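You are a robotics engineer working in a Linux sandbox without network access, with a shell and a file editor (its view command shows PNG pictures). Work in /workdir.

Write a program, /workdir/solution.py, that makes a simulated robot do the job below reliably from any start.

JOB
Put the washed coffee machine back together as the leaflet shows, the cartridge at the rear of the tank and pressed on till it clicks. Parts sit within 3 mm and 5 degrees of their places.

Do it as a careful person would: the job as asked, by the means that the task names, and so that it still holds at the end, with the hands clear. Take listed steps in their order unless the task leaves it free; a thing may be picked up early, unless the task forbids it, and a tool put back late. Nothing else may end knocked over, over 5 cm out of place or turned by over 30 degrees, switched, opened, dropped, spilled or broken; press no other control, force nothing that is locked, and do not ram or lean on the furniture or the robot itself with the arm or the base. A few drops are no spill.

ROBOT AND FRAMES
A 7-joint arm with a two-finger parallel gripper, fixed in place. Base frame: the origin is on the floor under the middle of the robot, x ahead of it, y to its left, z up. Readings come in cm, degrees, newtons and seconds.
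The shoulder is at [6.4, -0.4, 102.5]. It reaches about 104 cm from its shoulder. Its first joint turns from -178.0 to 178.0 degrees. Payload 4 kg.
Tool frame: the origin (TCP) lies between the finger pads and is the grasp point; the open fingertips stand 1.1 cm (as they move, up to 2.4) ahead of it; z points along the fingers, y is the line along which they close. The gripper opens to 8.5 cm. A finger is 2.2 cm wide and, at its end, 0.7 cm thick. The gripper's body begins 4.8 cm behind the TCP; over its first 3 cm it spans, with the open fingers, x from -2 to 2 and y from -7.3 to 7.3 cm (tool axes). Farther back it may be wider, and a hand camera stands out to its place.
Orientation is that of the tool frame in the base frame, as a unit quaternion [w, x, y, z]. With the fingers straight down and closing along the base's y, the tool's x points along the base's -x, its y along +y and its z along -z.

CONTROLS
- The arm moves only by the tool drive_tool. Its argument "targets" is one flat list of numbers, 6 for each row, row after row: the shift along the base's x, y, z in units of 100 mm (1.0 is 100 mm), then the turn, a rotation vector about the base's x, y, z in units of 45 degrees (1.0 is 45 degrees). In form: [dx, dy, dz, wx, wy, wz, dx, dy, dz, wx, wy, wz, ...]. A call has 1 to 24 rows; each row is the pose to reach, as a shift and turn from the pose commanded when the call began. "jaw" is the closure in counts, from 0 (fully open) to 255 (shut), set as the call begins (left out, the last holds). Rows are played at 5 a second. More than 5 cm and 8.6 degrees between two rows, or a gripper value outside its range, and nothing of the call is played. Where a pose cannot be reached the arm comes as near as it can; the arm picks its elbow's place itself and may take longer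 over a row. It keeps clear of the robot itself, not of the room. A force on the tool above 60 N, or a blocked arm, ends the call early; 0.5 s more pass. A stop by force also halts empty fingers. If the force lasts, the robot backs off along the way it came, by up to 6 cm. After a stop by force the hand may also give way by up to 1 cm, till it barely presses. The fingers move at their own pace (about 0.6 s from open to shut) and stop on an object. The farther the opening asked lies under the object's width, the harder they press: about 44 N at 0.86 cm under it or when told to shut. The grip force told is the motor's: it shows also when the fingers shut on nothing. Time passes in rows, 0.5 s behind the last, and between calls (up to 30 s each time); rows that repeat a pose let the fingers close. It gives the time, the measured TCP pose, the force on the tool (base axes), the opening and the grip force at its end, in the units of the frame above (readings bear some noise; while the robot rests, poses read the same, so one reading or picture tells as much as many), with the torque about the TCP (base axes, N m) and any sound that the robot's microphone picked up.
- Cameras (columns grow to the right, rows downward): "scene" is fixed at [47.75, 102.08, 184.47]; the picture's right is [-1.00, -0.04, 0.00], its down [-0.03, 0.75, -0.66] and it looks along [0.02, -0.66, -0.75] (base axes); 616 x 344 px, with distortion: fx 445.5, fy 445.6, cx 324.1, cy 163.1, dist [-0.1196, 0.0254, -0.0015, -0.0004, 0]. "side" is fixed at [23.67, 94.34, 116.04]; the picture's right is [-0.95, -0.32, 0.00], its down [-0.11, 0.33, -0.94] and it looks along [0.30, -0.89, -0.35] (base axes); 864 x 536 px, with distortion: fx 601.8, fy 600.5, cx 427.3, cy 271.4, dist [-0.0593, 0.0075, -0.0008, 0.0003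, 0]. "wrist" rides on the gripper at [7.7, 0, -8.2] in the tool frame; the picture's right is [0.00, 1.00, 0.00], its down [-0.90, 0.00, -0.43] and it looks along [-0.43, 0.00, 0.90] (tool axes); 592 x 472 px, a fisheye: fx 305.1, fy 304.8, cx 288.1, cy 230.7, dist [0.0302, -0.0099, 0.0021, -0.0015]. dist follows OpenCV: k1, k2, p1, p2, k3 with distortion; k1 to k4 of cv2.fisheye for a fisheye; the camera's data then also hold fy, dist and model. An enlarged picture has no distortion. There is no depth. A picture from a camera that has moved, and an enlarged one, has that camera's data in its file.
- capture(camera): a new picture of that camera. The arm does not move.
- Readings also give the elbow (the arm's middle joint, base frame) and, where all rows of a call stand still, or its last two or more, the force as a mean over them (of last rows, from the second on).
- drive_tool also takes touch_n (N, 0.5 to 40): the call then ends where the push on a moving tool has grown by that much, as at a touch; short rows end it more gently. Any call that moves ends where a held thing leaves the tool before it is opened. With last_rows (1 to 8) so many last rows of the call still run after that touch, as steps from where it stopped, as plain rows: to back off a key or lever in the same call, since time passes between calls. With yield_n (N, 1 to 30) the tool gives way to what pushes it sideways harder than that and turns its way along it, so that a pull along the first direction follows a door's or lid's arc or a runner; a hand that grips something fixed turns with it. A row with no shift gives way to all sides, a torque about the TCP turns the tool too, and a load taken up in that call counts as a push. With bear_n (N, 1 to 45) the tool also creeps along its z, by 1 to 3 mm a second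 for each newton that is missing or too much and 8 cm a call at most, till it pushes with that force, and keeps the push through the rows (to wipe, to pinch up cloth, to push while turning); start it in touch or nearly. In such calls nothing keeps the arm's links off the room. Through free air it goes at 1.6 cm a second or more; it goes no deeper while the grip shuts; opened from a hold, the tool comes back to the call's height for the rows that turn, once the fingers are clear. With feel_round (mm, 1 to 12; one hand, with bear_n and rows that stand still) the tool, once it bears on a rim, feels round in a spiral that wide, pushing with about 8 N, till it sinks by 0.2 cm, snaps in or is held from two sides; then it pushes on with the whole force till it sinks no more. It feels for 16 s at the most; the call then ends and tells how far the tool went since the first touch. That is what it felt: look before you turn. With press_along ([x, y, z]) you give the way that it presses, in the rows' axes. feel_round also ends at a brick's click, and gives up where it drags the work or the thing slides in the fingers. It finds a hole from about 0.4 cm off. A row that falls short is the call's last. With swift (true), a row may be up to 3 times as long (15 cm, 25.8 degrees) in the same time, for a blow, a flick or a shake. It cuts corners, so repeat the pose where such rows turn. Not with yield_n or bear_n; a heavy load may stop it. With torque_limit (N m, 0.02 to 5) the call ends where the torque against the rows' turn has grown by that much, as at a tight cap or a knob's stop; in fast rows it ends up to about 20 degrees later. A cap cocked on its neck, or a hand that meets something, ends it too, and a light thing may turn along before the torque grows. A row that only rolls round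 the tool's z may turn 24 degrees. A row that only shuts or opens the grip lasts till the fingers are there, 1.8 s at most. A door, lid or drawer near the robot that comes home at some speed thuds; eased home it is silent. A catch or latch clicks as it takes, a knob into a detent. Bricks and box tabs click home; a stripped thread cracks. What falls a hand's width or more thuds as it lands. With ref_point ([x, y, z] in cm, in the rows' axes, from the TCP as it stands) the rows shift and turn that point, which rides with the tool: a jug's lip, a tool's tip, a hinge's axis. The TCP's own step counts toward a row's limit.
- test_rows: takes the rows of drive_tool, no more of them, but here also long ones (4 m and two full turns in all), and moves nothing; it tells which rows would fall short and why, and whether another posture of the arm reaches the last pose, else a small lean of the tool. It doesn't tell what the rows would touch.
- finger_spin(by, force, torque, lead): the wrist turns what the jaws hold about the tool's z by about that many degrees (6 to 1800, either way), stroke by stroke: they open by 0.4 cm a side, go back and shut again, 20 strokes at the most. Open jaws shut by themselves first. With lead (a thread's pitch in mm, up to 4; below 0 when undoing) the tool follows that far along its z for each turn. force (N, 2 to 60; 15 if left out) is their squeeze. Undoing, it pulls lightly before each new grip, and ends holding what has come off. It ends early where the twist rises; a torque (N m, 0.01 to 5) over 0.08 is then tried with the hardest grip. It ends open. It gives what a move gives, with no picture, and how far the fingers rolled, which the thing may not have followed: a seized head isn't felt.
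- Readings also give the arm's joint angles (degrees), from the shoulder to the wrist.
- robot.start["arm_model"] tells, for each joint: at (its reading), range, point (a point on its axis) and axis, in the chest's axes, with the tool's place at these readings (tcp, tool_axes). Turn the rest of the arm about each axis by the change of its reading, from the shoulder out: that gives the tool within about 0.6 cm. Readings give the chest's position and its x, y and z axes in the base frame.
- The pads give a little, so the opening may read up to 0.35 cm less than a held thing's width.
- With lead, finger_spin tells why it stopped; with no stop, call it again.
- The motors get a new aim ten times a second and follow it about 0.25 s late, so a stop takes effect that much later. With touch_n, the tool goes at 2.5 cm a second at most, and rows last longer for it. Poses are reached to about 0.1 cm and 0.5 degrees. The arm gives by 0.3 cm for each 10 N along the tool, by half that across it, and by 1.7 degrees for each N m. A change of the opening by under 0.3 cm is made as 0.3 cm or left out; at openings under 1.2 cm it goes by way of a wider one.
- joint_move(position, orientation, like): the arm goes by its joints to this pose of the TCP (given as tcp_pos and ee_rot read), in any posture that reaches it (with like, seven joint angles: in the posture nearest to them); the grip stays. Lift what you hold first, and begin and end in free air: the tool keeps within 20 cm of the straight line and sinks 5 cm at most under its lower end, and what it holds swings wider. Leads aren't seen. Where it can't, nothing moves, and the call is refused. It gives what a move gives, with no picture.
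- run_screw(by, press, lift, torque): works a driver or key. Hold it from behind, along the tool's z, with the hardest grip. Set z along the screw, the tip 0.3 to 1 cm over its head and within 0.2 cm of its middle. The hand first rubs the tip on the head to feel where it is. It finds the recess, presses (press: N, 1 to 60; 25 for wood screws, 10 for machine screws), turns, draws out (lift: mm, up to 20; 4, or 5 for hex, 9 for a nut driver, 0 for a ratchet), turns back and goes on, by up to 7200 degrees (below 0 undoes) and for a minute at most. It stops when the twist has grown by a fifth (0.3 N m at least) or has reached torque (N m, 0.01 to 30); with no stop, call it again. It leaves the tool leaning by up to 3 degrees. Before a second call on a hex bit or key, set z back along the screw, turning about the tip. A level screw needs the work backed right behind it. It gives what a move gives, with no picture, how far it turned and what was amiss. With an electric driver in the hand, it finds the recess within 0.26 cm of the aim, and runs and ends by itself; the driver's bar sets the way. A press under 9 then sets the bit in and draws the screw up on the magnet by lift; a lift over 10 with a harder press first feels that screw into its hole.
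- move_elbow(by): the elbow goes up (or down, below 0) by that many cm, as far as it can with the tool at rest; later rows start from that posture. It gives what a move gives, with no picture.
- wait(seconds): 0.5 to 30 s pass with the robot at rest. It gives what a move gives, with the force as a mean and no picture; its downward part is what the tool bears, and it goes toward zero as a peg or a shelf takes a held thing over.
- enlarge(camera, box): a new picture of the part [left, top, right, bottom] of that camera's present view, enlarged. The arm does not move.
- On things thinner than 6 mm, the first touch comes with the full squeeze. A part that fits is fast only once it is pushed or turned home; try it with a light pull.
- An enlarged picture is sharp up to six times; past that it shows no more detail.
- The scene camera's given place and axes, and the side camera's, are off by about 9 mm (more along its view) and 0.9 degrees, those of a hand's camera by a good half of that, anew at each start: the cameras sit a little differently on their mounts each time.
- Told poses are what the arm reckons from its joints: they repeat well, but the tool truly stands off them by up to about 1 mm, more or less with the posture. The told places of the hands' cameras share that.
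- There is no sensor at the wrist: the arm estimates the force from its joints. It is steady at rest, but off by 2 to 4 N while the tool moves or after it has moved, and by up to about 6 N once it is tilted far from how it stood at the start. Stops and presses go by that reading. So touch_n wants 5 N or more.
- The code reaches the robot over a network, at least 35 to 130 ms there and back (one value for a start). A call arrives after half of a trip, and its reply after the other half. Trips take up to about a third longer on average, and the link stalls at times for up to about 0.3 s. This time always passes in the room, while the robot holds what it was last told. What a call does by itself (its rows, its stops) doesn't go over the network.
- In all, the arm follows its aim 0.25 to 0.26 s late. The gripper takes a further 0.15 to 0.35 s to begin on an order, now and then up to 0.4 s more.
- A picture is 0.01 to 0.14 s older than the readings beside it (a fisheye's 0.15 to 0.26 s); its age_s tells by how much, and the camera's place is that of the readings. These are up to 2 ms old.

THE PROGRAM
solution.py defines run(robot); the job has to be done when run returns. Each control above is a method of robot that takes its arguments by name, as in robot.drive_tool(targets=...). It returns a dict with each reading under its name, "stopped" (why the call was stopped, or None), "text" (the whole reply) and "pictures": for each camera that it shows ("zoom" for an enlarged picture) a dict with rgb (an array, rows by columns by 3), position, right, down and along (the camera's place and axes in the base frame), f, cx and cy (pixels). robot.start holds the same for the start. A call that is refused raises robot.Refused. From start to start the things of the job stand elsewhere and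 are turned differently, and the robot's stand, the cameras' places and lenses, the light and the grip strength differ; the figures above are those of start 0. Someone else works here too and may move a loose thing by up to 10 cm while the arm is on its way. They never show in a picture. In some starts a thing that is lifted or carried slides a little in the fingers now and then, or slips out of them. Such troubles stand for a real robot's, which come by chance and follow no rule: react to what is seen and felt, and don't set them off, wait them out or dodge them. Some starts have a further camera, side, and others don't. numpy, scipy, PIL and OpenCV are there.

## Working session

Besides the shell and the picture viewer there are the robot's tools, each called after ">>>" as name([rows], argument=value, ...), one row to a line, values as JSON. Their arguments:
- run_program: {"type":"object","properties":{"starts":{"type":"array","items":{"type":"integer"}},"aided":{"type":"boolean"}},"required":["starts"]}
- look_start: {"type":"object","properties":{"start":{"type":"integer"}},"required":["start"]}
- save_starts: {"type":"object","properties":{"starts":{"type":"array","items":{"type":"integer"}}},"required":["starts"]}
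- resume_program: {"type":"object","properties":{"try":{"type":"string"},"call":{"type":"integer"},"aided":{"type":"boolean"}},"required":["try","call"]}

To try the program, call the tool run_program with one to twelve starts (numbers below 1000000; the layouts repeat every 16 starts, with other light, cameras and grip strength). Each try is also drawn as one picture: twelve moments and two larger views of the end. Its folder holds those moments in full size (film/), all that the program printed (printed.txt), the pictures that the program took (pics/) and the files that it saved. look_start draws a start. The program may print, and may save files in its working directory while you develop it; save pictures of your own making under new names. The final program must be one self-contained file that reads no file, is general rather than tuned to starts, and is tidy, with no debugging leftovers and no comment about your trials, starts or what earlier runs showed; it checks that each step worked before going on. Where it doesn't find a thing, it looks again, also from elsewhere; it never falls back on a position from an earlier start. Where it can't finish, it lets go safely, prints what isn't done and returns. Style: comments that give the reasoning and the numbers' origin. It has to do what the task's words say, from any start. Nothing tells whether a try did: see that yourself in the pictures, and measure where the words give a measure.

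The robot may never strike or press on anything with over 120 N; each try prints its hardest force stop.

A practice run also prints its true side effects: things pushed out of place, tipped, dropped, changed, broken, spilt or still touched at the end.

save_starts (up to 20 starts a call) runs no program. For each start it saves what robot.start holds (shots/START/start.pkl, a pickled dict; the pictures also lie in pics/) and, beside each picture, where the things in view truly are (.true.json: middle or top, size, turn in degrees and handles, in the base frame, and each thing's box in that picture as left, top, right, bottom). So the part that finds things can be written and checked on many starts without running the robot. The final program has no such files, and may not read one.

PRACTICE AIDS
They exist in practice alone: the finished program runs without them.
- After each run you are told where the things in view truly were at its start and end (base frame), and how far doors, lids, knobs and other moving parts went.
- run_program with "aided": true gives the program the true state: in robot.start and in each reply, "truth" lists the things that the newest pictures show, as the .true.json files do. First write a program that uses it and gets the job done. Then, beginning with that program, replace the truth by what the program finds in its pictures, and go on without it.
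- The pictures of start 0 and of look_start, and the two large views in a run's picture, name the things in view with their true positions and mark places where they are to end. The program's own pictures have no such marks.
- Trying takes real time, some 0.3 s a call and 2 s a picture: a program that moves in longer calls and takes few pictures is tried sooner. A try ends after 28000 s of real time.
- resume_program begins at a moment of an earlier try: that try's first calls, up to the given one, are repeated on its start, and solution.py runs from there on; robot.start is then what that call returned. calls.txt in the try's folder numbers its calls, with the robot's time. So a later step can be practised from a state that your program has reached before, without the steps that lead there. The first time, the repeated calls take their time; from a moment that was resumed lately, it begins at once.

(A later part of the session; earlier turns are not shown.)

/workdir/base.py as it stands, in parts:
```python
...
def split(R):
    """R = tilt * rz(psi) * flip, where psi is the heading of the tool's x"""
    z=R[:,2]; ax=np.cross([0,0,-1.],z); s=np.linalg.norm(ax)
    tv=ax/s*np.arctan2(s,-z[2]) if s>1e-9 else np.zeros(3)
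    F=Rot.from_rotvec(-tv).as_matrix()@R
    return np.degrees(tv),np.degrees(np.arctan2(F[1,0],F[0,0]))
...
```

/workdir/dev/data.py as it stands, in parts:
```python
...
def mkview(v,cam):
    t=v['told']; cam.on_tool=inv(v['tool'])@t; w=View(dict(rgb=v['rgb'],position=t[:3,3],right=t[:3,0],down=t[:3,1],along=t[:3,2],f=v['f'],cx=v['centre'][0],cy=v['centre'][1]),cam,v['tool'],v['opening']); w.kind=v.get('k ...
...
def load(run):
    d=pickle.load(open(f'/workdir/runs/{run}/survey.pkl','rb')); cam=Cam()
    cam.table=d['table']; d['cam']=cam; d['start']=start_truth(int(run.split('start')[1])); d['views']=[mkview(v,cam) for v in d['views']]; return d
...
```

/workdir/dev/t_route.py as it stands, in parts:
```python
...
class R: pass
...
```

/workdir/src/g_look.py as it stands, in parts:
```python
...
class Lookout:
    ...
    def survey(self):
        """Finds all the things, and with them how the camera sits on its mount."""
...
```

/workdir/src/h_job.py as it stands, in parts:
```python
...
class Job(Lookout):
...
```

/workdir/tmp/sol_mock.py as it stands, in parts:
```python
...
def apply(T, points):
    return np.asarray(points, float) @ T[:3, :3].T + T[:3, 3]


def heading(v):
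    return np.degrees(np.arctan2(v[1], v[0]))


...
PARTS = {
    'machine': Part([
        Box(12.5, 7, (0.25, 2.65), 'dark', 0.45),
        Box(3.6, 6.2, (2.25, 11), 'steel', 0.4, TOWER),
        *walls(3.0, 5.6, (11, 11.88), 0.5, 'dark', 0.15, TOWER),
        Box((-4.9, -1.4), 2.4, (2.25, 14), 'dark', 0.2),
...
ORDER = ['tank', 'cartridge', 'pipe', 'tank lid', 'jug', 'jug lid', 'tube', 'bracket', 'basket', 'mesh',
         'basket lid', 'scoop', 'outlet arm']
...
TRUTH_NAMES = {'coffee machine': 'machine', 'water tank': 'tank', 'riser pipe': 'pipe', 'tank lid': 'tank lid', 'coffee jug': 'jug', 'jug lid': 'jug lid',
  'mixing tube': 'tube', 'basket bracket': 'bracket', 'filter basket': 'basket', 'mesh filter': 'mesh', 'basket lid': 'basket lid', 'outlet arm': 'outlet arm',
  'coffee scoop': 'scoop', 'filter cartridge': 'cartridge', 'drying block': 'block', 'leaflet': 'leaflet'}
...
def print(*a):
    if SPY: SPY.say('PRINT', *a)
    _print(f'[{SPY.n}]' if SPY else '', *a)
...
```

```bash
cd /workdir/dev; cat > t_survey2.py <<'E'
from t_lineup import *
from multiprocessing import Pool
import time
def one(r):
    d=pickle.load(open(r+'/shots.pkl','rb'))
    L=open(r+'/log.txt').read().split('\n'); e=[l for l in L if '< survey' in l]
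    if not e: return
    n=int(e[0][1:5]); vs=[s for s in d['shots'] if s['kind']=='view' and s['n']<=n]
    if len(vs)!=11: return
    was=[s for s in d['shots'] if s['kind']=='view' and s['n']>n][0]['lost']
    rr=R(); rr.start=d['start']; job=Job(rr)
    views=[mkview(dict(s,rgb=cv2.imdecode(s['jpg'],1)),job.camera) for s in vs]
    job.sweep=lambda *a: views[:6]; job.look_round=lambda *a,**k: views[6:]
    t=time.process_time(); job.survey()
    T={TRUTH_NAMES.get(k):t for k,t in vs[-1]['things'].items()}
    err=[np.linalg.norm((apply(p,PARTS[k].model.middle)-T[k]['centre'])[:2]) for k,p in job.scene.poses.items() if k in T and k in ORDER and k not in job.lost]
    print(r[-13:], 'layout',int(r[-4:])%16,'table %.1f %.1f %.1f'%(*job.scene.table[:2,3],heading(job.scene.table[:3,0])), list(job.lost),'was',list(was), f'max {max(err):.2f} {time.process_time()-t:.0f}s',flush=True)
runs=['/workdir/runs/'+x for x in ('041_start1175','029_start1131','023_start1027','021_start1010','022_start1019')]+sorted(glob.glob('/workdir/runs/03[0-8]_*')+glob.glob('/workdir/runs/04[01]_*'))
runs=[r for r in dict.fromkeys(runs) if os.path.exists(r+'/shots.pkl') and r[-4:].isdigit()]; print(len(runs),flush=True)
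Pool(2).map(one,runs,1)
E
OMP_NUM_THREADS=1 timeout 570 python3 t_survey2.py > ../tmp/survey2.txt 2>&1; sort -k3,3n ../tmp/survey2.txt
```

```text
032_start1136 layout 0 table 73.4 1.4 -90.1 [] was [] max 0.20 21s
033_start1152 layout 0 table 73.5 1.4 -90.2 [] was [] max 0.20 22s
63
031_start1121 layout 1 table 78.5 1.6 -90.0 [] was [] max 0.13 20s
032_start1137 layout 1 table 78.4 1.6 -89.9 [] was [] max 0.17 20s
033_start1153 layout 1 table 78.6 1.4 -90.1 [] was [] max 0.14 21s
032_start1138 layout 2 table 63.4 1.5 -90.2 [] was [] max 0.19 24s
037_start1154 layout 2 table 63.5 1.5 -90.0 [] was [] max 0.12 22s
030_start1139 layout 3 table 72.1 31.7 -45.1 [] was [] max 0.23 21s
031_start1123 layout 3 table 72.2 31.7 -45.1 [] was [] max 0.16 21s
031_start1139 layout 3 table 72.1 31.8 -45.2 [] was [] max 0.19 21s
033_start1155 layout 3 table 72.1 31.9 -45.0 [] was [] max 0.12 22s
032_start1140 layout 4 table 73.5 16.5 -90.0 [] was [] max 0.10 19s
037_start1156 layout 4 table 73.3 16.6 -89.9 [] was [] max 0.33 22s
030_start1125 layout 5 table 63.1 1.9 -90.0 [] was [] max 0.21 19s
032_start1141 layout 5 table 63.4 1.6 -90.0 ['scoop'] was ['scoop'] max 0.14 22s
037_start1157 layout 5 table 63.5 1.5 -90.0 [] was [] max 0.12 20s
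030_start1142 layout 6 table 78.5 6.6 -89.9 [] was [] max 0.18 19s
031_start1126 layout 6 table 78.5 6.4 -90.2 [] was [] max 0.41 21s
031_start1142 layout 6 table 78.5 6.6 -89.9 [] was [] max 0.16 20s
033_start1158 layout 6 table 78.3 6.5 -89.9 [] was [] max 0.21 22s
030_start1143 layout 7 table 58.0 46.0 -45.0 [] was [] max 0.09 21s
033_start1159 layout 7 table 58.1 46.0 -45.0 [] was [] max 0.11 22s
041_start1175 layout 7 table 58.1 45.9 -45.2 [] was ['outlet arm'] max 0.16 20s
030_start1128 layout 8 table 68.4 1.4 -90.0 [] was [] max 0.25 19s
032_start1128 layout 8 table 68.4 1.4 -90.0 [] was [] max 0.23 21s
032_start1144 layout 8 table 68.5 1.4 -89.9 [] was [] max 0.18 21s
037_start1160 layout 8 table 68.5 1.6 -89.9 [] was [] max 0.19 21s
038_start1160 layout 8 table 68.5 1.6 -89.9 [] was [] max 0.16 21s
032_start1145 layout 9 table 73.5 1.5 -90.0 [] was [] max 0.10 21s
037_start1161 layout 9 table 73.3 1.6 -89.9 [] was [] max 0.15 22s
030_start1130 layout 10 table 68.5 -3.6 -90.0 [] was [] max 0.19 19s
031_start1114 layout 10 table 68.5 -3.5 -89.9 [] was [] max 0.20 22s
032_start1146 layout 10 table 68.4 -3.7 -90.0 [] was [] max 0.24 22s
033_start1146 layout 10 table 68.4 -3.8 -90.0 [] was [] max 0.26 23s
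037_start1162 layout 10 table 68.6 -3.5 -90.0 [] was [] max 0.19 22s
038_start1162 layout 10 table 68.5 -3.6 -89.9 [] was [] max 0.34 21s
029_start1131 layout 11 table 57.9 45.9 -44.9 [] was [] max 0.28 21s
030_start1147 layout 11 table 58.1 45.9 -45.2 [] was [] max 0.22 22s
033_start1163 layout 11 table 57.9 45.8 -45.1 [] was [] max 0.19 23s
030_start1132 layout 12 table 78.5 16.6 -90.0 [] was [] max 0.17 19s
031_start1116 layout 12 table 78.5 16.6 -90.0 [] was [] max 0.12 22s
033_start1148 layout 12 table 78.5 16.6 -90.0 [] was [] max 0.19 23s
037_start1164 layout 12 table 78.5 16.4 -90.1 [] was [] max 0.18 22s
030_start1133 layout 13 table 78.4 1.5 -89.9 [] was [] max 0.24 21s
033_start1149 layout 13 table 78.5 1.5 -90.0 [] was [] max 0.14 22s
037_start1165 layout 13 table 78.4 1.5 -90.1 [] was [] max 0.21 21s
038_start1165 layout 13 table 78.3 1.5 -90.0 [] was [] max 0.14 21s
030_start1134 layout 14 table 78.3 -3.5 -90.0 [] was [] max 0.24 19s
033_start1150 layout 14 table 78.5 -3.5 -90.0 [] was [] max 0.25 23s
031_start1135 layout 15 table 73.5 6.4 -90.1 [] was [] max 0.23 20s
032_start1151 layout 15 table 73.2 6.5 -90.0 [] was [] max 0.37 21s
```

```bash
cd /workdir; ls; cat build.py; cat mocks
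```

```text
base.py
build.py
dev
dump.py
dv
dvd
dvn
explore1.py
explore2.py
explore3.py
explore4.py
explore5.py
lg
mocks
mont.py
pics
runs
shots
solution.py
src
start0
tmp
"""python3 build.py [extra files]: joins src/[a-f]_*.py (and dev extras) into solution.py"""
import sys,glob,re
files=sorted(glob.glob('/workdir/src/[a-z]_*.py'))+sys.argv[1:]
out=[]
for f in files:
    s=open(f).read()
    s=re.sub(r'^from [a-z]_\w+ import \*\n+','',s,flags=re.M)
    out.append(s.strip('\n')+'\n')
open('/workdir/solution.py','w').write('\n\n'.join(out))
compile(open('/workdir/solution.py').read(),'solution.py','exec')
print(sum(o.count('\n') for o in out),'lines')
#!/bin/sh
# mocks FROM TO : kinematic mock on these seeds (>=100 shuffled), summary in tmp/mocks.txt
cd /workdir; python3 build.py dev/truthpose.py dev/spy.py >/dev/null; cp solution.py tmp/sol_mock.py
seq $1 $2 | SOL=/workdir/tmp/sol_mock.py OMP_NUM_THREADS=1 xargs -P 2 -I{} sh -c 'python3 dev/mock.py {} 2>&1 | grep -vE "^\[[0-9]+\] *$|cpu|together again" | sort | uniq -c | sort -k2 | cut -c1-150 | tail -5 | sed "s/^/{}: /"; grep -q "Trying\|Stopping\|Trace" tmp/mock{}/log.txt || rm -f tmp/mock{}/shots.pkl' > tmp/mocks.txt
```

```bash
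cd /workdir; timeout 560 ./mocks 2 3; cat tmp/mocks.txt; python3 build.py; awk 'length>128' solution.py | wc -l; python3 -c "import solution"; diff solution.py tmp/sol_042.py && echo same
```

```text
3:       1 3 calls 331 pics 156 sim 718 real 54
2:       1 2 calls 328 pics 156 sim 714 real 58
2680 lines
0
same
```

```bash
cd /workdir; diff tmp/sol_039.py tmp/sol_042.py; cat dev/verd.py; cat tmp/v039.txt | head -3
```

```text
932c932
<             if np.hypot(x, y) < radius + pitch / 2 and np.all(np.abs(spot) < TABLE_HALF + pitch / 4):
---
>             if np.hypot(x, y) < radius + pitch / 2 and np.all(np.abs(spot) < TABLE_HALF + pitch / 2):
938c938,939
<     return [pose for _, pose in sorted(found, key=lambda match: -match[0])]
---
>     return [pose for _, pose in sorted(found, key=lambda match: -match[0])
>             if np.all(np.abs(apply(inv(table) @ pose, model.middle)[:2]) < TABLE_HALF + 2)]
2091a2093
>         self.fit_table(views)
2102,2105c2104,2114
<         edges = Guess([(TABLE_TOP, scene.table)], [2, 2, 0, 0, 0, 2], scene.table)
<         fit(views, [edges], scene.bodies(), 2.0)
<         if edges.support > SEEN:
<             scene.table[:] = edges.pose
---
> 
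>     def fit_table(self, views):
>         """Fits the table's outline. The fixed camera may have put it 7 cm off, further than one fit reaches."""
>         steps = ((0, 0), (-4, 0), (4, 0), (0, -3), (0, 3), (0, -6), (0, 6))
>         guesses = [Guess([(TABLE_TOP, pose)], [2, 2, 0, 0, 0, 2], pose)
>                    for pose in (self.scene.table @ shift(x, y, 0) for x, y in steps)]
>         for guess in guesses:
>             fit(views, [guess], self.scene.bodies(), 2.0)
>         best = max(guesses, key=lambda guess: guess.support)
>         if best.support > SEEN:
>             self.scene.table[:] = best.pose
2540a2550,2558
>     def turn_jug(self):
>         """Turns and slides the jug to its place without lifting it, as other parts are in it."""
>         station = self.grasp('jug')
>         pose, goal = self.arm.pose @ inv(self.grip), self.target('jug')
>         here, there = (apply(place, 4 * Z) * [1, 1, 0] for place in (pose, goal))
>         self.arm.glide(shift(there) @ turn(Z, rotvec(goal @ inv(pose))[2]) @ shift(-here) @ self.arm.pose, CREEP, touch_n=BUMP)
>         self.scene.poses['jug'] = self.arm.pose @ inv(self.grip)
>         self.let_go(self.width, station)
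> 
2565c2583,2585
<         if not (placed_well and support > GOOD and self.looks_steeply() and self.edge_count(name, views) > FEW):
---
>         # Only its handle shows how the jug is turned.
>         plain = name != 'jug' or views[0].shows(apply(pose, JUG_HANDLE), self.others(name)).mean() >= 0.5
>         if not (placed_well and plain and support > GOOD and self.looks_steeply() and self.edge_count(name, views) > FEW):
2588,2589c2608,2609
<             elif not placed_well and name in ('scoop', seated[-1]):
<                 # With nothing on top of it, it can still be set right.
---
>             elif not placed_well and name in ('jug', 'scoop', seated[-1]):
>                 # With a handle, or nothing on top of it, it can still be set right.
2615a2636,2639
>             if name == 'tube':
>                 # The round jug may have turned on its plate as its lid and the tube were put in.
>                 self.mends['jug'] = 0
>                 del self.checked['jug']
2623a2648,2649
>             elif name == 'jug' and self.in_machine('jug lid'):
>                 self.turn_jug()
"""verd.py FILE: lines 'start | machine x y yaw | 13 parts x y z yaw in the order of the run's report'"""
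import sys; sys.path.insert(0,'/workdir/src')
from b_parts import *
np.set_printoptions(precision=2,suppress=True)
N=['tank','pipe','tank lid','jug','jug lid','tube','bracket','basket','mesh','basket lid','outlet arm','scoop','cartridge']
rows={n:[] for n in N}
for line in open(sys.argv[1]):
    s,m,*ps=[np.array(x.split(),float) for x in line.split('|')]
    M=shift(m[0],m[1],82.5)@turn(Z,m[2])@shift(-PARTS['machine'].model.middle-[0,.2,-.125]); w=[]
    for n,t in zip(N,ps):
        p=PARTS[n]; d=apply(inv(M),t[:3])-apply(p.seat,p.model.middle); k=p.turns
        yaw=(t[3]-m[2]+180/k)%(360/k)-180/k if k and len(t)>3 else 0
        rows[n].append([*d,yaw]); w.append((np.linalg.norm(d),n,d,yaw))
    w.sort(key=lambda x:-x[0]); print(int(s[0]),'; '.join(f'{n} {f:.2f} {d}' for f,n,d,y in w[:3]),'| max yaw',max(abs(x[3]) for x in w))
for n in N: print(f'{n:11}','mean',np.mean(rows[n],0),'sd',np.std(rows[n],0))
2029|67.3 0.5 -91|67.4 8.9 90.0 -91|67.4 8.9 91.2|67.4 8.9 95.6 89|67.3 -6.5 80.6 -91|67.2 -4.5 85.0|67.2 -4.5 82.8|67.3 -2.1 89.3 -91|67.2 -4.4 90.2|67.2 -4.6 90.0|67.2 -4.5 94.5|67.3 2.2 97.0 -91|62.0 2.7 81.3 -91|70.6 8.9 89.8
2030|68.9 -3.2 -88|68.6 5.3 90.0 -88|68.6 5.3 91.2|68.7 5.3 95.6 92|69.1 -10.1 80.6 -88|69.1 -8.1 85.0|69.0 -8.1 82.8|69.0 -5.7 89.3 -88|69.0 -8.0 90.2|69.0 -8.2 90.0|69.1 -8.1 94.5|68.9 -1.4 97.0 -88|63.7 -1.1 81.2 -88|71.9 5.4 89.8
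2032|64.1 0.5 -98|65.3 8.9 90.0 -98|65.4 9.0 91.2|65.3 8.9 95.6 -98|63.1 -6.3 80.6 -99|63.4 -4.4 85.0|63.4 -4.4 82.8|63.7 -2.0 89.3 -98|63.4 -4.3 90.2|63.4 -4.3 90.0|63.4 -4.3 94.5|64.4 2.4 97.0 -99|59.3 3.4 81.2 -99|68.5 8.4 89.8
```

```bash
cd /workdir; mkdir -p tmp/src_042; cp src/*.py tmp/src_042/
```

```text
(no output)
```

>>> run_program(starts=[2040,2041,2042,2043,2044,2045,2046,2047,2048,2049])

```text
start 2040: the program ran to its end; ended at 994 s after 523 calls; force stops 0; side effects: none; picture: runs/042_start2040/film.png
truly, at the start (base frame, cm): coffee machine middle [61.1, 0.8, 82.5], turned -74.0 degrees; water tank middle [59.5, 23.9, 79.0], turned -176.0 degrees; riser pipe middle [44.8, 22.8, 80.2], turned -85.0 degrees; tank lid middle [75.7, 34.5, 75.2], turned -146.0 degrees; coffee jug middle [65.9, -22.5, 78.0], turned -94.0 degrees; jug lid middle [66.0, -35.0, 75.1], turned -90.0 degrees; mixing tube middle [45.4, 15.9, 78.6], turned -85.0 degrees; basket bracket middle [42.3, -3.2, 75.4], turned -91.0 degrees; filter basket middle [38.8, -26.5, 77.0], turned 29.0 degrees; mesh filter middle [61.4, -49.7, 76.3], turned 155.0 degrees; basket lid middle [53.1, -37.1, 75.8], turned -68.0 degrees; outlet arm middle [51.2, 44.0, 75.2], turned 120.0 degrees; coffee scoop middle [38.9, 39.9, 74.9], turned 151.0 degrees; filter cartridge middle [40.4, 33.2, 75.3], turned -104.0 degrees; drying block middle [45.4, 15.9, 75.6], turned -85.0 degrees
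truly, at the end (base frame, cm): coffee machine middle [61.1, 0.8, 82.5], turned -74.0 degrees; water tank middle [58.8, 9.0, 90.0], turned -74.0 degrees; riser pipe middle [58.8, 9.0, 91.2], turned -75.0 degrees; tank lid middle [58.9, 8.9, 95.6], turned -74.0 degrees; coffee jug middle [62.9, -5.9, 80.6], turned -74.0 degrees; jug lid middle [62.4, -3.9, 85.0], turned 2.0 degrees; mixing tube middle [62.5, -3.9, 82.8], turned 90.0 degrees; basket bracket middle [61.8, -1.7, 89.3], turned -74.0 degrees; filter basket middle [62.5, -3.9, 90.2], turned 109.0 degrees; mesh filter middle [62.4, -4.1, 90.0], turned -53.0 degrees; basket lid middle [62.5, -4.0, 94.5], turned 83.0 degrees; outlet arm middle [60.7, 2.4, 97.0], turned -74.0 degrees; coffee scoop middle [55.5, 1.5, 81.2], turned -72.0 degrees; filter cartridge middle [61.9, 9.8, 89.8], turned 23.0 degrees
truly, parts that move: microwave start button slides from 0 (shut) to 2 (open) mm: -0 at the start, -0 to -0 on the way, -0 at the end
Trying again: the tank is not where it was.
The coffee machine is together again.

start 2041: the program ran to its end; ended at 309 s after 151 calls; force stops 0; side effects: cm cartridge on the floor; picture: runs/042_start2041/film.png
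truly, at the start (base frame, cm): coffee machine middle [64.0, 2.1, 82.5], turned -80.0 degrees; water tank middle [63.4, 24.7, 79.0], turned 97.0 degrees; riser pipe middle [51.1, 34.0, 80.2], turned -89.0 degrees; tank lid middle [62.8, 35.5, 75.2], turned -61.0 degrees; coffee jug middle [72.3, -24.5, 78.0], turned 74.0 degrees; jug lid middle [52.4, -46.1, 75.1], turned -46.0 degrees; mixing tube middle [51.2, 27.0, 78.6], turned -89.0 degrees; basket bracket middle [47.6, -12.8, 75.4], turned -91.0 degrees; filter basket middle [46.1, -28.9, 77.0], turned -10.0 degrees; mesh filter middle [48.2, 7.4, 76.3], turned 147.0 degrees; basket lid middle [59.3, -31.0, 75.8], turned 94.0 degrees; outlet arm middle [42.8, 36.7, 75.2], turned 92.0 degrees; coffee scoop middle [76.3, 25.1, 74.9], turned 96.0 degrees; filter cartridge middle [61.1, 47.0, 75.3], turned -154.0 degrees; drying block middle [51.2, 27.0, 75.6], turned -89.0 degrees
truly, at the end (base frame, cm): coffee machine middle [64.0, 2.1, 82.5], turned -80.0 degrees; water tank middle [62.5, 10.5, 90.0], turned -79.0 degrees; riser pipe middle [51.1, 34.0, 80.2], turned -89.0 degrees; tank lid middle [62.8, 35.5, 75.2], turned -61.0 degrees; coffee jug middle [72.3, -24.5, 78.0], turned 74.0 degrees; jug lid middle [52.4, -46.1, 75.1], turned -46.0 degrees; mixing tube middle [51.2, 27.0, 78.6], turned -89.0 degrees; basket bracket middle [47.6, -12.8, 75.4], turned -91.0 degrees; filter basket middle [46.1, -28.9, 77.0], turned -10.0 degrees; mesh filter middle [48.2, 7.4, 76.3], turned 147.0 degrees; basket lid middle [59.3, -31.0, 75.8], turned 94.0 degrees; outlet arm middle [42.8, 36.7, 75.2], turned 92.0 degrees; coffee scoop middle [76.3, 25.1, 74.9], turned 96.0 degrees; filter cartridge middle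 [89.6, 60.2, 1.3], turned 11.0 degrees
truly, parts that move: microwave start button slides from 0 (shut) to 2 (open) mm: -0 at the start, -0 to -0 on the way, -0 at the end
Trying again: the cartridge has slipped out of the fingers.
Stopping: the cartridge is nowhere to be seen.
Not done: cartridge, pipe, tank lid, jug, jug lid, tube, bracket, basket, mesh, basket lid, scoop, outlet arm.

start 2042: the program ran to its end; ended at 1054 s after 532 calls; force stops 0; side effects: none; picture: runs/042_start2042/film.png
truly, at the start (base frame, cm): coffee machine middle [59.4, -6.3, 82.5], turned -92.0 degrees; water tank middle [59.0, 15.4, 79.0], turned -98.0 degrees; riser pipe middle [42.6, 33.8, 80.2], turned -98.0 degrees; tank lid middle [72.1, 30.9, 75.2], turned 95.0 degrees; coffee jug middle [63.6, -32.6, 78.0], turned -172.0 degrees; jug lid middle [66.9, -45.9, 75.1], turned -67.0 degrees; mixing tube middle [41.7, 26.9, 78.6], turned -98.0 degrees; basket bracket middle [40.5, -17.9, 75.4], turned -147.0 degrees; filter basket middle [44.6, -32.5, 77.0], turned -70.0 degrees; mesh filter middle [42.3, 1.2, 76.3], turned -84.0 degrees; basket lid middle [52.8, -45.2, 75.8], turned -96.0 degrees; outlet arm middle [75.8, 15.7, 75.2], turned 81.0 degrees; coffee scoop middle [49.8, 13.2, 74.9], turned -3.0 degrees; filter cartridge middle [65.9, 40.5, 75.3], turned -52.0 degrees; leaflet middle [86.4, -19.9, 87.3], turned -94.0 degrees
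truly, at the end (base frame, cm): coffee machine middle [59.4, -6.3, 82.5], turned -92.0 degrees; water tank middle [59.8, 2.1, 90.0], turned -92.0 degrees; riser pipe middle [59.8, 2.1, 91.2], turned 89.0 degrees; tank lid middle [59.8, 2.1, 95.6], turned 88.0 degrees; coffee jug middle [59.2, -13.2, 80.6], turned -92.0 degrees; jug lid middle [59.3, -11.3, 85.0], turned -84.0 degrees; mixing tube middle [59.3, -11.4, 82.8], turned -91.0 degrees; basket bracket middle [59.3, -8.9, 89.3], turned -92.0 degrees; filter basket middle [59.2, -11.4, 90.2], turned 16.0 degrees; mesh filter middle [59.3, -11.5, 90.0], turned 95.0 degrees; basket lid middle [59.2, -11.4, 94.5], turned 34.0 degrees; outlet arm middle [59.5, -4.6, 97.0], turned -92.0 degrees; coffee scoop middle [54.3, -3.9, 81.2], turned -92.0 degrees; filter cartridge middle [63.0, 2.0, 89.8], turned -175.0 degrees
truly, parts that move: microwave start button slides from 0 (shut) to 2 (open) mm: -0 at the start, -0 to -0 on the way, -0 at the end
Trying again: the tank lid is not where it was.
The coffee machine is together again.

start 2043: the program ran to its end; ended at 949 s after 501 calls; force stops 0; side effects: none; picture: runs/042_start2043/film.png
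truly, at the start (base frame, cm): coffee machine middle [55.3, 41.6, 82.5], turned -49.0 degrees; water tank middle [39.2, 52.9, 79.0], turned 149.0 degrees; riser pipe middle [18.0, 51.6, 80.2], turned -40.0 degrees; tank lid middle [35.5, 70.0, 75.2], turned -26.0 degrees; coffee jug middle [77.2, 29.6, 78.0], turned -69.0 degrees; jug lid middle [84.6, 13.1, 75.1], turned 99.0 degrees; mixing tube middle [23.3, 47.1, 78.6], turned -40.0 degrees; basket bracket middle [47.3, 18.2, 75.4], turned -47.0 degrees; filter basket middle [59.3, 4.7, 77.0], turned -75.0 degrees; mesh filter middle [63.8, 20.8, 76.3], turned -63.0 degrees; basket lid middle [73.8, -4.2, 75.8], turned -175.0 degrees; outlet arm middle [36.6, 30.7, 75.2], turned -171.0 degrees; coffee scoop middle [6.9, 58.1, 74.9], turned 58.0 degrees; filter cartridge middle [15.4, 66.5, 75.3], turned -176.0 degrees; drying block middle [23.3, 47.1, 75.6], turned -40.0 degrees
truly, at the end (base frame, cm): coffee machine middle [55.3, 41.6, 82.5], turned -49.0 degrees; water tank middle [49.7, 47.9, 90.0], turned -49.0 degrees; riser pipe middle [49.7, 48.0, 91.2], turned -139.0 degrees; tank lid middle [49.8, 48.0, 95.6], turned -49.0 degrees; coffee jug middle [59.8, 36.3, 80.6], turned -49.0 degrees; jug lid middle [58.6, 37.8, 85.0], turned 127.0 degrees; mixing tube middle [58.6, 37.8, 82.8], turned 176.0 degrees; basket bracket middle [57.0, 39.6, 89.3], turned -49.0 degrees; filter basket middle [58.5, 37.8, 90.2], turned 149.0 degrees; mesh filter middle [58.4, 37.8, 90.0], turned 70.0 degrees; basket lid middle [58.5, 37.8, 94.5], turned -73.0 degrees; outlet arm middle [54.1, 42.9, 97.0], turned -49.0 degrees; coffee scoop middle [49.9, 39.9, 81.2], turned -50.0 degrees; filter cartridge middle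 [52.1, 50.0, 89.8], turned -131.0 degrees
truly, parts that move: microwave start button slides from 0 (shut) to 2 (open) mm: -0 at the start, -0 to -0 on the way, -0 at the end
The coffee machine is together again.

start 2044: the program ran to its end; ended at 1081 s after 555 calls; force stops 0; side effects: none; picture: runs/042_start2044/film.png
truly, at the start (base frame, cm): coffee machine middle [67.9, 17.8, 82.5], turned -89.0 degrees; water tank middle [74.8, 36.7, 79.0], turned -98.0 degrees; riser pipe middle [50.2, 52.2, 80.2], turned -85.0 degrees; tank lid middle [65.5, 57.1, 75.2], turned 8.0 degrees; coffee jug middle [76.6, -3.3, 78.0], turned 8.0 degrees; jug lid middle [65.5, -34.3, 75.1], turned -176.0 degrees; mixing tube middle [50.9, 45.2, 78.6], turned -85.0 degrees; basket bracket middle [51.9, -0.4, 75.4], turned -91.0 degrees; filter basket middle [52.3, -19.1, 77.0], turned 108.0 degrees; mesh filter middle [63.0, -0.4, 76.3], turned -95.0 degrees; basket lid middle [72.4, -16.9, 75.8], turned -99.0 degrees; outlet arm middle [51.7, 23.2, 75.2], turned -140.0 degrees; coffee scoop middle [48.4, 35.6, 75.1], turned -166.0 degrees; filter cartridge middle [62.0, 42.1, 75.3], turned 67.0 degrees
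truly, at the end (base frame, cm): coffee machine middle [67.9, 17.8, 82.5], turned -89.0 degrees; water tank middle [67.8, 26.4, 90.0], turned -89.0 degrees; riser pipe middle [67.7, 26.4, 91.2], turned -179.0 degrees; tank lid middle [67.8, 26.5, 95.6], turned -89.0 degrees; coffee jug middle [68.1, 10.9, 80.6], turned -89.0 degrees; jug lid middle [68.0, 12.8, 85.0], turned -118.0 degrees; mixing tube middle [68.0, 12.8, 82.8], turned -74.0 degrees; basket bracket middle [68.0, 15.2, 89.3], turned -89.0 degrees; filter basket middle [68.0, 12.9, 90.2], turned -179.0 degrees; mesh filter middle [68.1, 13.0, 90.0], turned 43.0 degrees; basket lid middle [68.0, 12.9, 94.5], turned -20.0 degrees; outlet arm middle [67.9, 19.6, 97.0], turned -89.0 degrees; coffee scoop middle [62.6, 19.9, 81.2], turned -90.0 degrees; filter cartridge middle [71.0, 26.5, 89.8], turned 179.0 degrees
truly, parts that move: microwave start button slides from 0 (shut) to 2 (open) mm: -0 at the start, -0 to -0 on the way, -0 at the end
Trying again: the tank lid has slipped out of the fingers.
The coffee machine is together again.

start 2045: the program ran to its end; ended at 1135 s after 583 calls; force stops 0; side effects: none; picture: runs/042_start2045/film.png
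truly, at the start (base frame, cm): coffee machine middle [67.3, 0.5, 82.5], turned -91.0 degrees; water tank middle [66.3, 19.5, 79.0], turned -74.0 degrees; riser pipe middle [49.3, 29.8, 80.2], turned -81.0 degrees; tank lid middle [53.2, 3.8, 75.2], turned 150.0 degrees; coffee jug middle [79.6, -21.8, 78.0], turned 171.0 degrees; jug lid middle [76.7, -43.4, 75.1], turned 121.0 degrees; mixing tube middle [50.3, 22.9, 78.6], turned -81.0 degrees; basket bracket middle [52.4, -11.7, 75.4], turned -92.0 degrees; filter basket middle [52.9, -26.2, 77.0], turned -81.0 degrees; mesh filter middle [64.2, -22.4, 76.3], turned -95.0 degrees; basket lid middle [62.1, -42.0, 75.8], turned -143.0 degrees; outlet arm middle [78.1, 26.6, 75.2], turned 112.0 degrees; coffee scoop middle [79.3, 7.9, 74.9], turned -45.0 degrees; filter cartridge middle [60.4, 46.3, 75.3], turned -41.0 degrees; drying block middle [50.3, 22.9, 75.6], turned -81.0 degrees
truly, at the end (base frame, cm): coffee machine middle [67.3, 0.5, 82.5], turned -91.0 degrees; water tank middle [67.4, 9.0, 90.0], turned -91.0 degrees; riser pipe middle [67.4, 9.0, 91.2], turned 179.0 degrees; tank lid middle [67.4, 8.9, 95.6], turned 89.0 degrees; coffee jug middle [67.2, -6.5, 80.6], turned -91.0 degrees; jug lid middle [67.2, -4.4, 85.0], turned -153.0 degrees; mixing tube middle [67.3, -4.4, 82.8], turned -91.0 degrees; basket bracket middle [67.3, -2.1, 89.3], turned -91.0 degrees; filter basket middle [67.2, -4.4, 90.2], turned -84.0 degrees; mesh filter middle [67.3, -4.4, 90.0], turned -64.0 degrees; basket lid middle [67.2, -4.5, 94.5], turned -70.0 degrees; outlet arm middle [67.3, 2.3, 97.0], turned -91.0 degrees; coffee scoop middle [62.2, 2.7, 81.2], turned -92.0 degrees; filter cartridge middle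 [70.6, 8.9, 89.8], turned 26.0 degrees
truly, parts that move: microwave start button slides from 0 (shut) to 2 (open) mm: -0 at the start, -0 to -0 on the way, -0 at the end
Trying again: the cartridge has slipped out of the fingers.
The coffee machine is together again.

start 2046: the program ran to its end; ended at 979 s after 507 calls; force stops 0; side effects: none; picture: runs/042_start2046/film.png
truly, at the start (base frame, cm): coffee machine middle [68.9, -3.2, 82.5], turned -88.0 degrees; water tank middle [71.7, 20.4, 79.0], turned 69.0 degrees; riser pipe middle [60.5, 30.1, 80.2], turned -93.0 degrees; tank lid middle [56.7, 43.1, 75.2], turned 159.0 degrees; coffee jug middle [77.4, -27.0, 78.0], turned 20.0 degrees; jug lid middle [79.6, -43.3, 75.1], turned -172.0 degrees; mixing tube middle [60.1, 23.1, 78.6], turned -93.0 degrees; basket bracket middle [52.6, -10.9, 75.4], turned -76.0 degrees; filter basket middle [50.3, -37.6, 77.0], turned -121.0 degrees; mesh filter middle [62.3, -24.7, 76.3], turned -82.0 degrees; basket lid middle [63.5, -45.7, 75.8], turned 175.0 degrees; outlet arm middle [80.1, 5.1, 75.2], turned -93.0 degrees; coffee scoop middle [47.8, 7.1, 74.9], turned 28.0 degrees; filter cartridge middle [48.5, 19.6, 75.3], turned -24.0 degrees
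truly, at the end (base frame, cm): coffee machine middle [68.9, -3.2, 82.5], turned -88.0 degrees; water tank middle [68.6, 5.3, 90.0], turned -88.0 degrees; riser pipe middle [68.5, 5.4, 91.2], turned -178.0 degrees; tank lid middle [68.6, 5.4, 95.6], turned 92.0 degrees; coffee jug middle [69.2, -10.0, 80.6], turned -88.0 degrees; jug lid middle [69.1, -8.1, 85.0], turned -78.0 degrees; mixing tube middle [69.1, -8.1, 82.8], turned -148.0 degrees; basket bracket middle [69.1, -5.7, 89.3], turned -88.0 degrees; filter basket middle [69.1, -8.0, 90.2], turned -90.0 degrees; mesh filter middle [69.1, -8.0, 90.0], turned 74.0 degrees; basket lid middle [69.1, -8.1, 94.5], turned -138.0 degrees; outlet arm middle [68.8, -1.4, 97.0], turned -88.0 degrees; coffee scoop middle [63.7, -1.1, 81.2], turned -90.0 degrees; filter cartridge middle [71.8, 5.5, 89.8], turned 173.0 degrees
The coffee machine is together again.

start 2047: the program ran to its end; ended at 1378 s after 650 calls; force stops 0; side effects: none; picture: runs/042_start2047/film.png
truly, at the start (base frame, cm): coffee machine middle [79.1, 16.9, 82.5], turned -1.0 degrees; water tank middle [65.7, 32.5, 79.0], turned -149.0 degrees; riser pipe middle [50.7, 38.3, 80.2], turned -95.0 degrees; tank lid middle [71.3, 50.3, 75.2], turned -40.0 degrees; coffee jug middle [70.8, -21.0, 78.0], turned -67.0 degrees; jug lid middle [74.4, -40.6, 75.1], turned -56.0 degrees; mixing tube middle [50.1, 31.3, 78.6], turned -95.0 degrees; basket bracket middle [65.5, -0.7, 75.4], turned 20.0 degrees; filter basket middle [43.8, -12.1, 77.0], turned 35.0 degrees; mesh filter middle [57.5, -15.0, 76.3], turned -103.0 degrees; basket lid middle [52.7, -38.3, 75.8], turned 56.0 degrees; outlet arm middle [53.5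, 8.3, 75.2], turned -98.0 degrees; coffee scoop middle [40.4, 20.0, 74.9], turned -49.0 degrees; filter cartridge middle [56.1, 51.4, 75.3], turned 101.0 degrees; drying block middle [50.1, 31.3, 75.6], turned -95.0 degrees
truly, at the end (base frame, cm): coffee machine middle [79.1, 16.9, 82.5], turned -1.0 degrees; water tank middle [70.7, 17.1, 90.0], turned -1.0 degrees; riser pipe middle [70.7, 17.1, 91.2], turned -168.0 degrees; tank lid middle [70.7, 17.1, 95.6], turned -2.0 degrees; coffee jug middle [86.1, 16.8, 80.6], turned -1.0 degrees; jug lid middle [84.2, 16.9, 85.0], turned 46.0 degrees; mixing tube middle [84.2, 16.9, 82.8], turned -57.0 degrees; basket bracket middle [81.7, 16.9, 89.3], turned -1.0 degrees; filter basket middle [84.1, 16.9, 90.2], turned -6.0 degrees; mesh filter middle [84.2, 16.8, 90.0], turned -137.0 degrees; basket lid middle [84.1, 16.9, 94.5], turned 175.0 degrees; outlet arm middle [77.4, 17.0, 97.0], turned -1.0 degrees; coffee scoop middle [76.8, 11.8, 81.2], turned -4.0 degrees; filter cartridge middle [70.7, 20.3, 89.7], turned -97.0 degrees; drying block middle [50.1, 31.3, 75.6], turned -95.0 degrees
truly, parts that move: microwave start button slides from 0 (shut) to 2 (open) mm: -0 at the start, -0 to -0 on the way, -0 at the end
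Trying again: the tank is not where it was.
The cartridge doesn't sit well and is set right.
Trying again: the outlet arm has slipped out of the fingers.
The coffee machine is together again.

start 2048: the program ran to its end; ended at 1235 s after 635 calls; force stops 0; side effects: none; picture: runs/042_start2048/film.png
truly, at the start (base frame, cm): coffee machine middle [64.1, 0.5, 82.5], turned -98.0 degrees; water tank middle [76.9, 21.0, 79.0], turned -115.0 degrees; riser pipe middle [48.5, 34.5, 80.2], turned -90.0 degrees; tank lid middle [66.4, 38.0, 75.2], turned -22.0 degrees; coffee jug middle [72.1, -21.5, 78.0], turned -87.0 degrees; jug lid middle [70.2, -44.0, 75.1], turned -160.0 degrees; mixing tube middle [48.5, 27.5, 78.6], turned -90.0 degrees; basket bracket middle [44.3, -12.1, 75.4], turned 141.0 degrees; filter basket middle [46.5, -34.7, 77.0], turned 117.0 degrees; mesh filter middle [60.3, -22.6, 76.3], turned 79.0 degrees; basket lid middle [59.0, -33.5, 75.8], turned -90.0 degrees; outlet arm middle [48.2, 7.6, 75.2], turned 88.0 degrees; coffee scoop middle [53.7, 46.4, 74.9], turned -43.0 degrees; filter cartridge middle [57.3, 23.6, 75.3], turned 75.0 degrees; drying block middle [48.5, 27.5, 75.6], turned -90.0 degrees
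truly, at the end (base frame, cm): coffee machine middle [64.1, 0.5, 82.5], turned -98.0 degrees; water tank middle [65.4, 8.9, 90.0], turned -98.0 degrees; riser pipe middle [65.4, 8.9, 91.2], turned -99.0 degrees; tank lid middle [65.4, 9.0, 95.6], turned -98.0 degrees; coffee jug middle [63.1, -6.3, 80.6], turned -98.0 degrees; jug lid middle [63.4, -4.4, 85.0], turned 146.0 degrees; mixing tube middle [63.4, -4.4, 82.8], turned -172.0 degrees; basket bracket middle [63.7, -2.0, 89.3], turned -98.0 degrees; filter basket middle [63.4, -4.3, 90.2], turned -149.0 degrees; mesh filter middle [63.4, -4.4, 90.0], turned -98.0 degrees; basket lid middle [63.3, -4.4, 94.5], turned 23.0 degrees; outlet arm middle [64.3, 2.2, 97.0], turned -99.0 degrees; coffee scoop middle [59.1, 3.5, 81.3], turned -99.0 degrees; filter cartridge middle [68.5, 8.5, 89.8], turned 178.0 degrees
truly, parts that move: microwave start button slides from 0 (shut) to 2 (open) mm: -0 at the start, -0 to -0 on the way, -0 at the end
Trying again: the tube has slipped out of the fingers.
Trying again: the tube has slipped out of the fingers.
Trying again: the scoop has slipped out of the fingers.
Trying again: there is no free way for the arm.
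Trying again: there is no free way for the arm.
Trying again: there is no free way for the arm.
Trying again: there is no free way for the arm.
Trying again: the scoop has slipped out of the fingers.
The coffee machine is together again.

start 2049: the program ran to its end; ended at 1138 s after 596 calls; force stops 0; side effects: none; picture: runs/042_start2049/film.png
truly, at the start (base frame, cm): coffee machine middle [68.8, 2.3, 82.5], turned -96.0 degrees; water tank middle [67.4, 22.6, 79.0], turned -90.0 degrees; riser pipe middle [53.5, 34.5, 80.2], turned -90.0 degrees; tank lid middle [81.0, 28.3, 75.2], turned 31.0 degrees; coffee jug middle [74.2, -25.2, 78.0], turned -87.0 degrees; jug lid middle [74.7, -41.6, 75.1], turned -76.0 degrees; mixing tube middle [53.5, 27.5, 78.6], turned -90.0 degrees; basket bracket middle [50.4, -11.5, 75.4], turned 165.0 degrees; filter basket middle [50.9, -25.1, 77.0], turned -78.0 degrees; mesh filter middle [63.7, -18.9, 76.3], turned -89.0 degrees; basket lid middle [55.7, -39.3, 75.8], turned 5.0 degrees; outlet arm middle [53.9, 4.6, 75.2], turned 107.0 degrees; coffee scoop middle [57.6, 35.6, 74.9], turned 17.0 degrees; filter cartridge middle [62.8, 41.8, 75.3], turned 93.0 degrees; drying block middle [53.5, 27.5, 75.6], turned -90.0 degrees
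truly, at the end (base frame, cm): coffee machine middle [68.8, 2.3, 82.5], turned -96.0 degrees; water tank middle [69.7, 10.8, 90.0], turned -96.0 degrees; riser pipe middle [69.6, 10.8, 91.2], turned -127.0 degrees; tank lid middle [69.6, 10.8, 95.6], turned -96.0 degrees; coffee jug middle [68.0, -4.6, 80.6], turned -96.0 degrees; jug lid middle [68.2, -2.7, 85.0], turned 5.0 degrees; mixing tube middle [68.2, -2.8, 82.8], turned -111.0 degrees; basket bracket middle [68.5, -0.3, 89.3], turned -96.0 degrees; filter basket middle [68.2, -2.6, 90.2], turned 5.0 degrees; mesh filter middle [68.2, -2.6, 90.0], turned 73.0 degrees; basket lid middle [68.2, -2.6, 94.5], turned 134.0 degrees; outlet arm middle [68.9, 4.1, 97.0], turned -96.0 degrees; coffee scoop middle [63.8, 5.0, 81.2], turned -97.0 degrees; filter cartridge middle [72.9, 10.5, 89.8], turned 78.0 degrees
truly, parts that move: microwave start button slides from 0 (shut) to 2 (open) mm: -0 at the start, -0 to -0 on the way, -0 at the end
Trying again: the cartridge is not where it was.
The tank lid doesn't sit well and is set right.
The coffee machine is together again.
```

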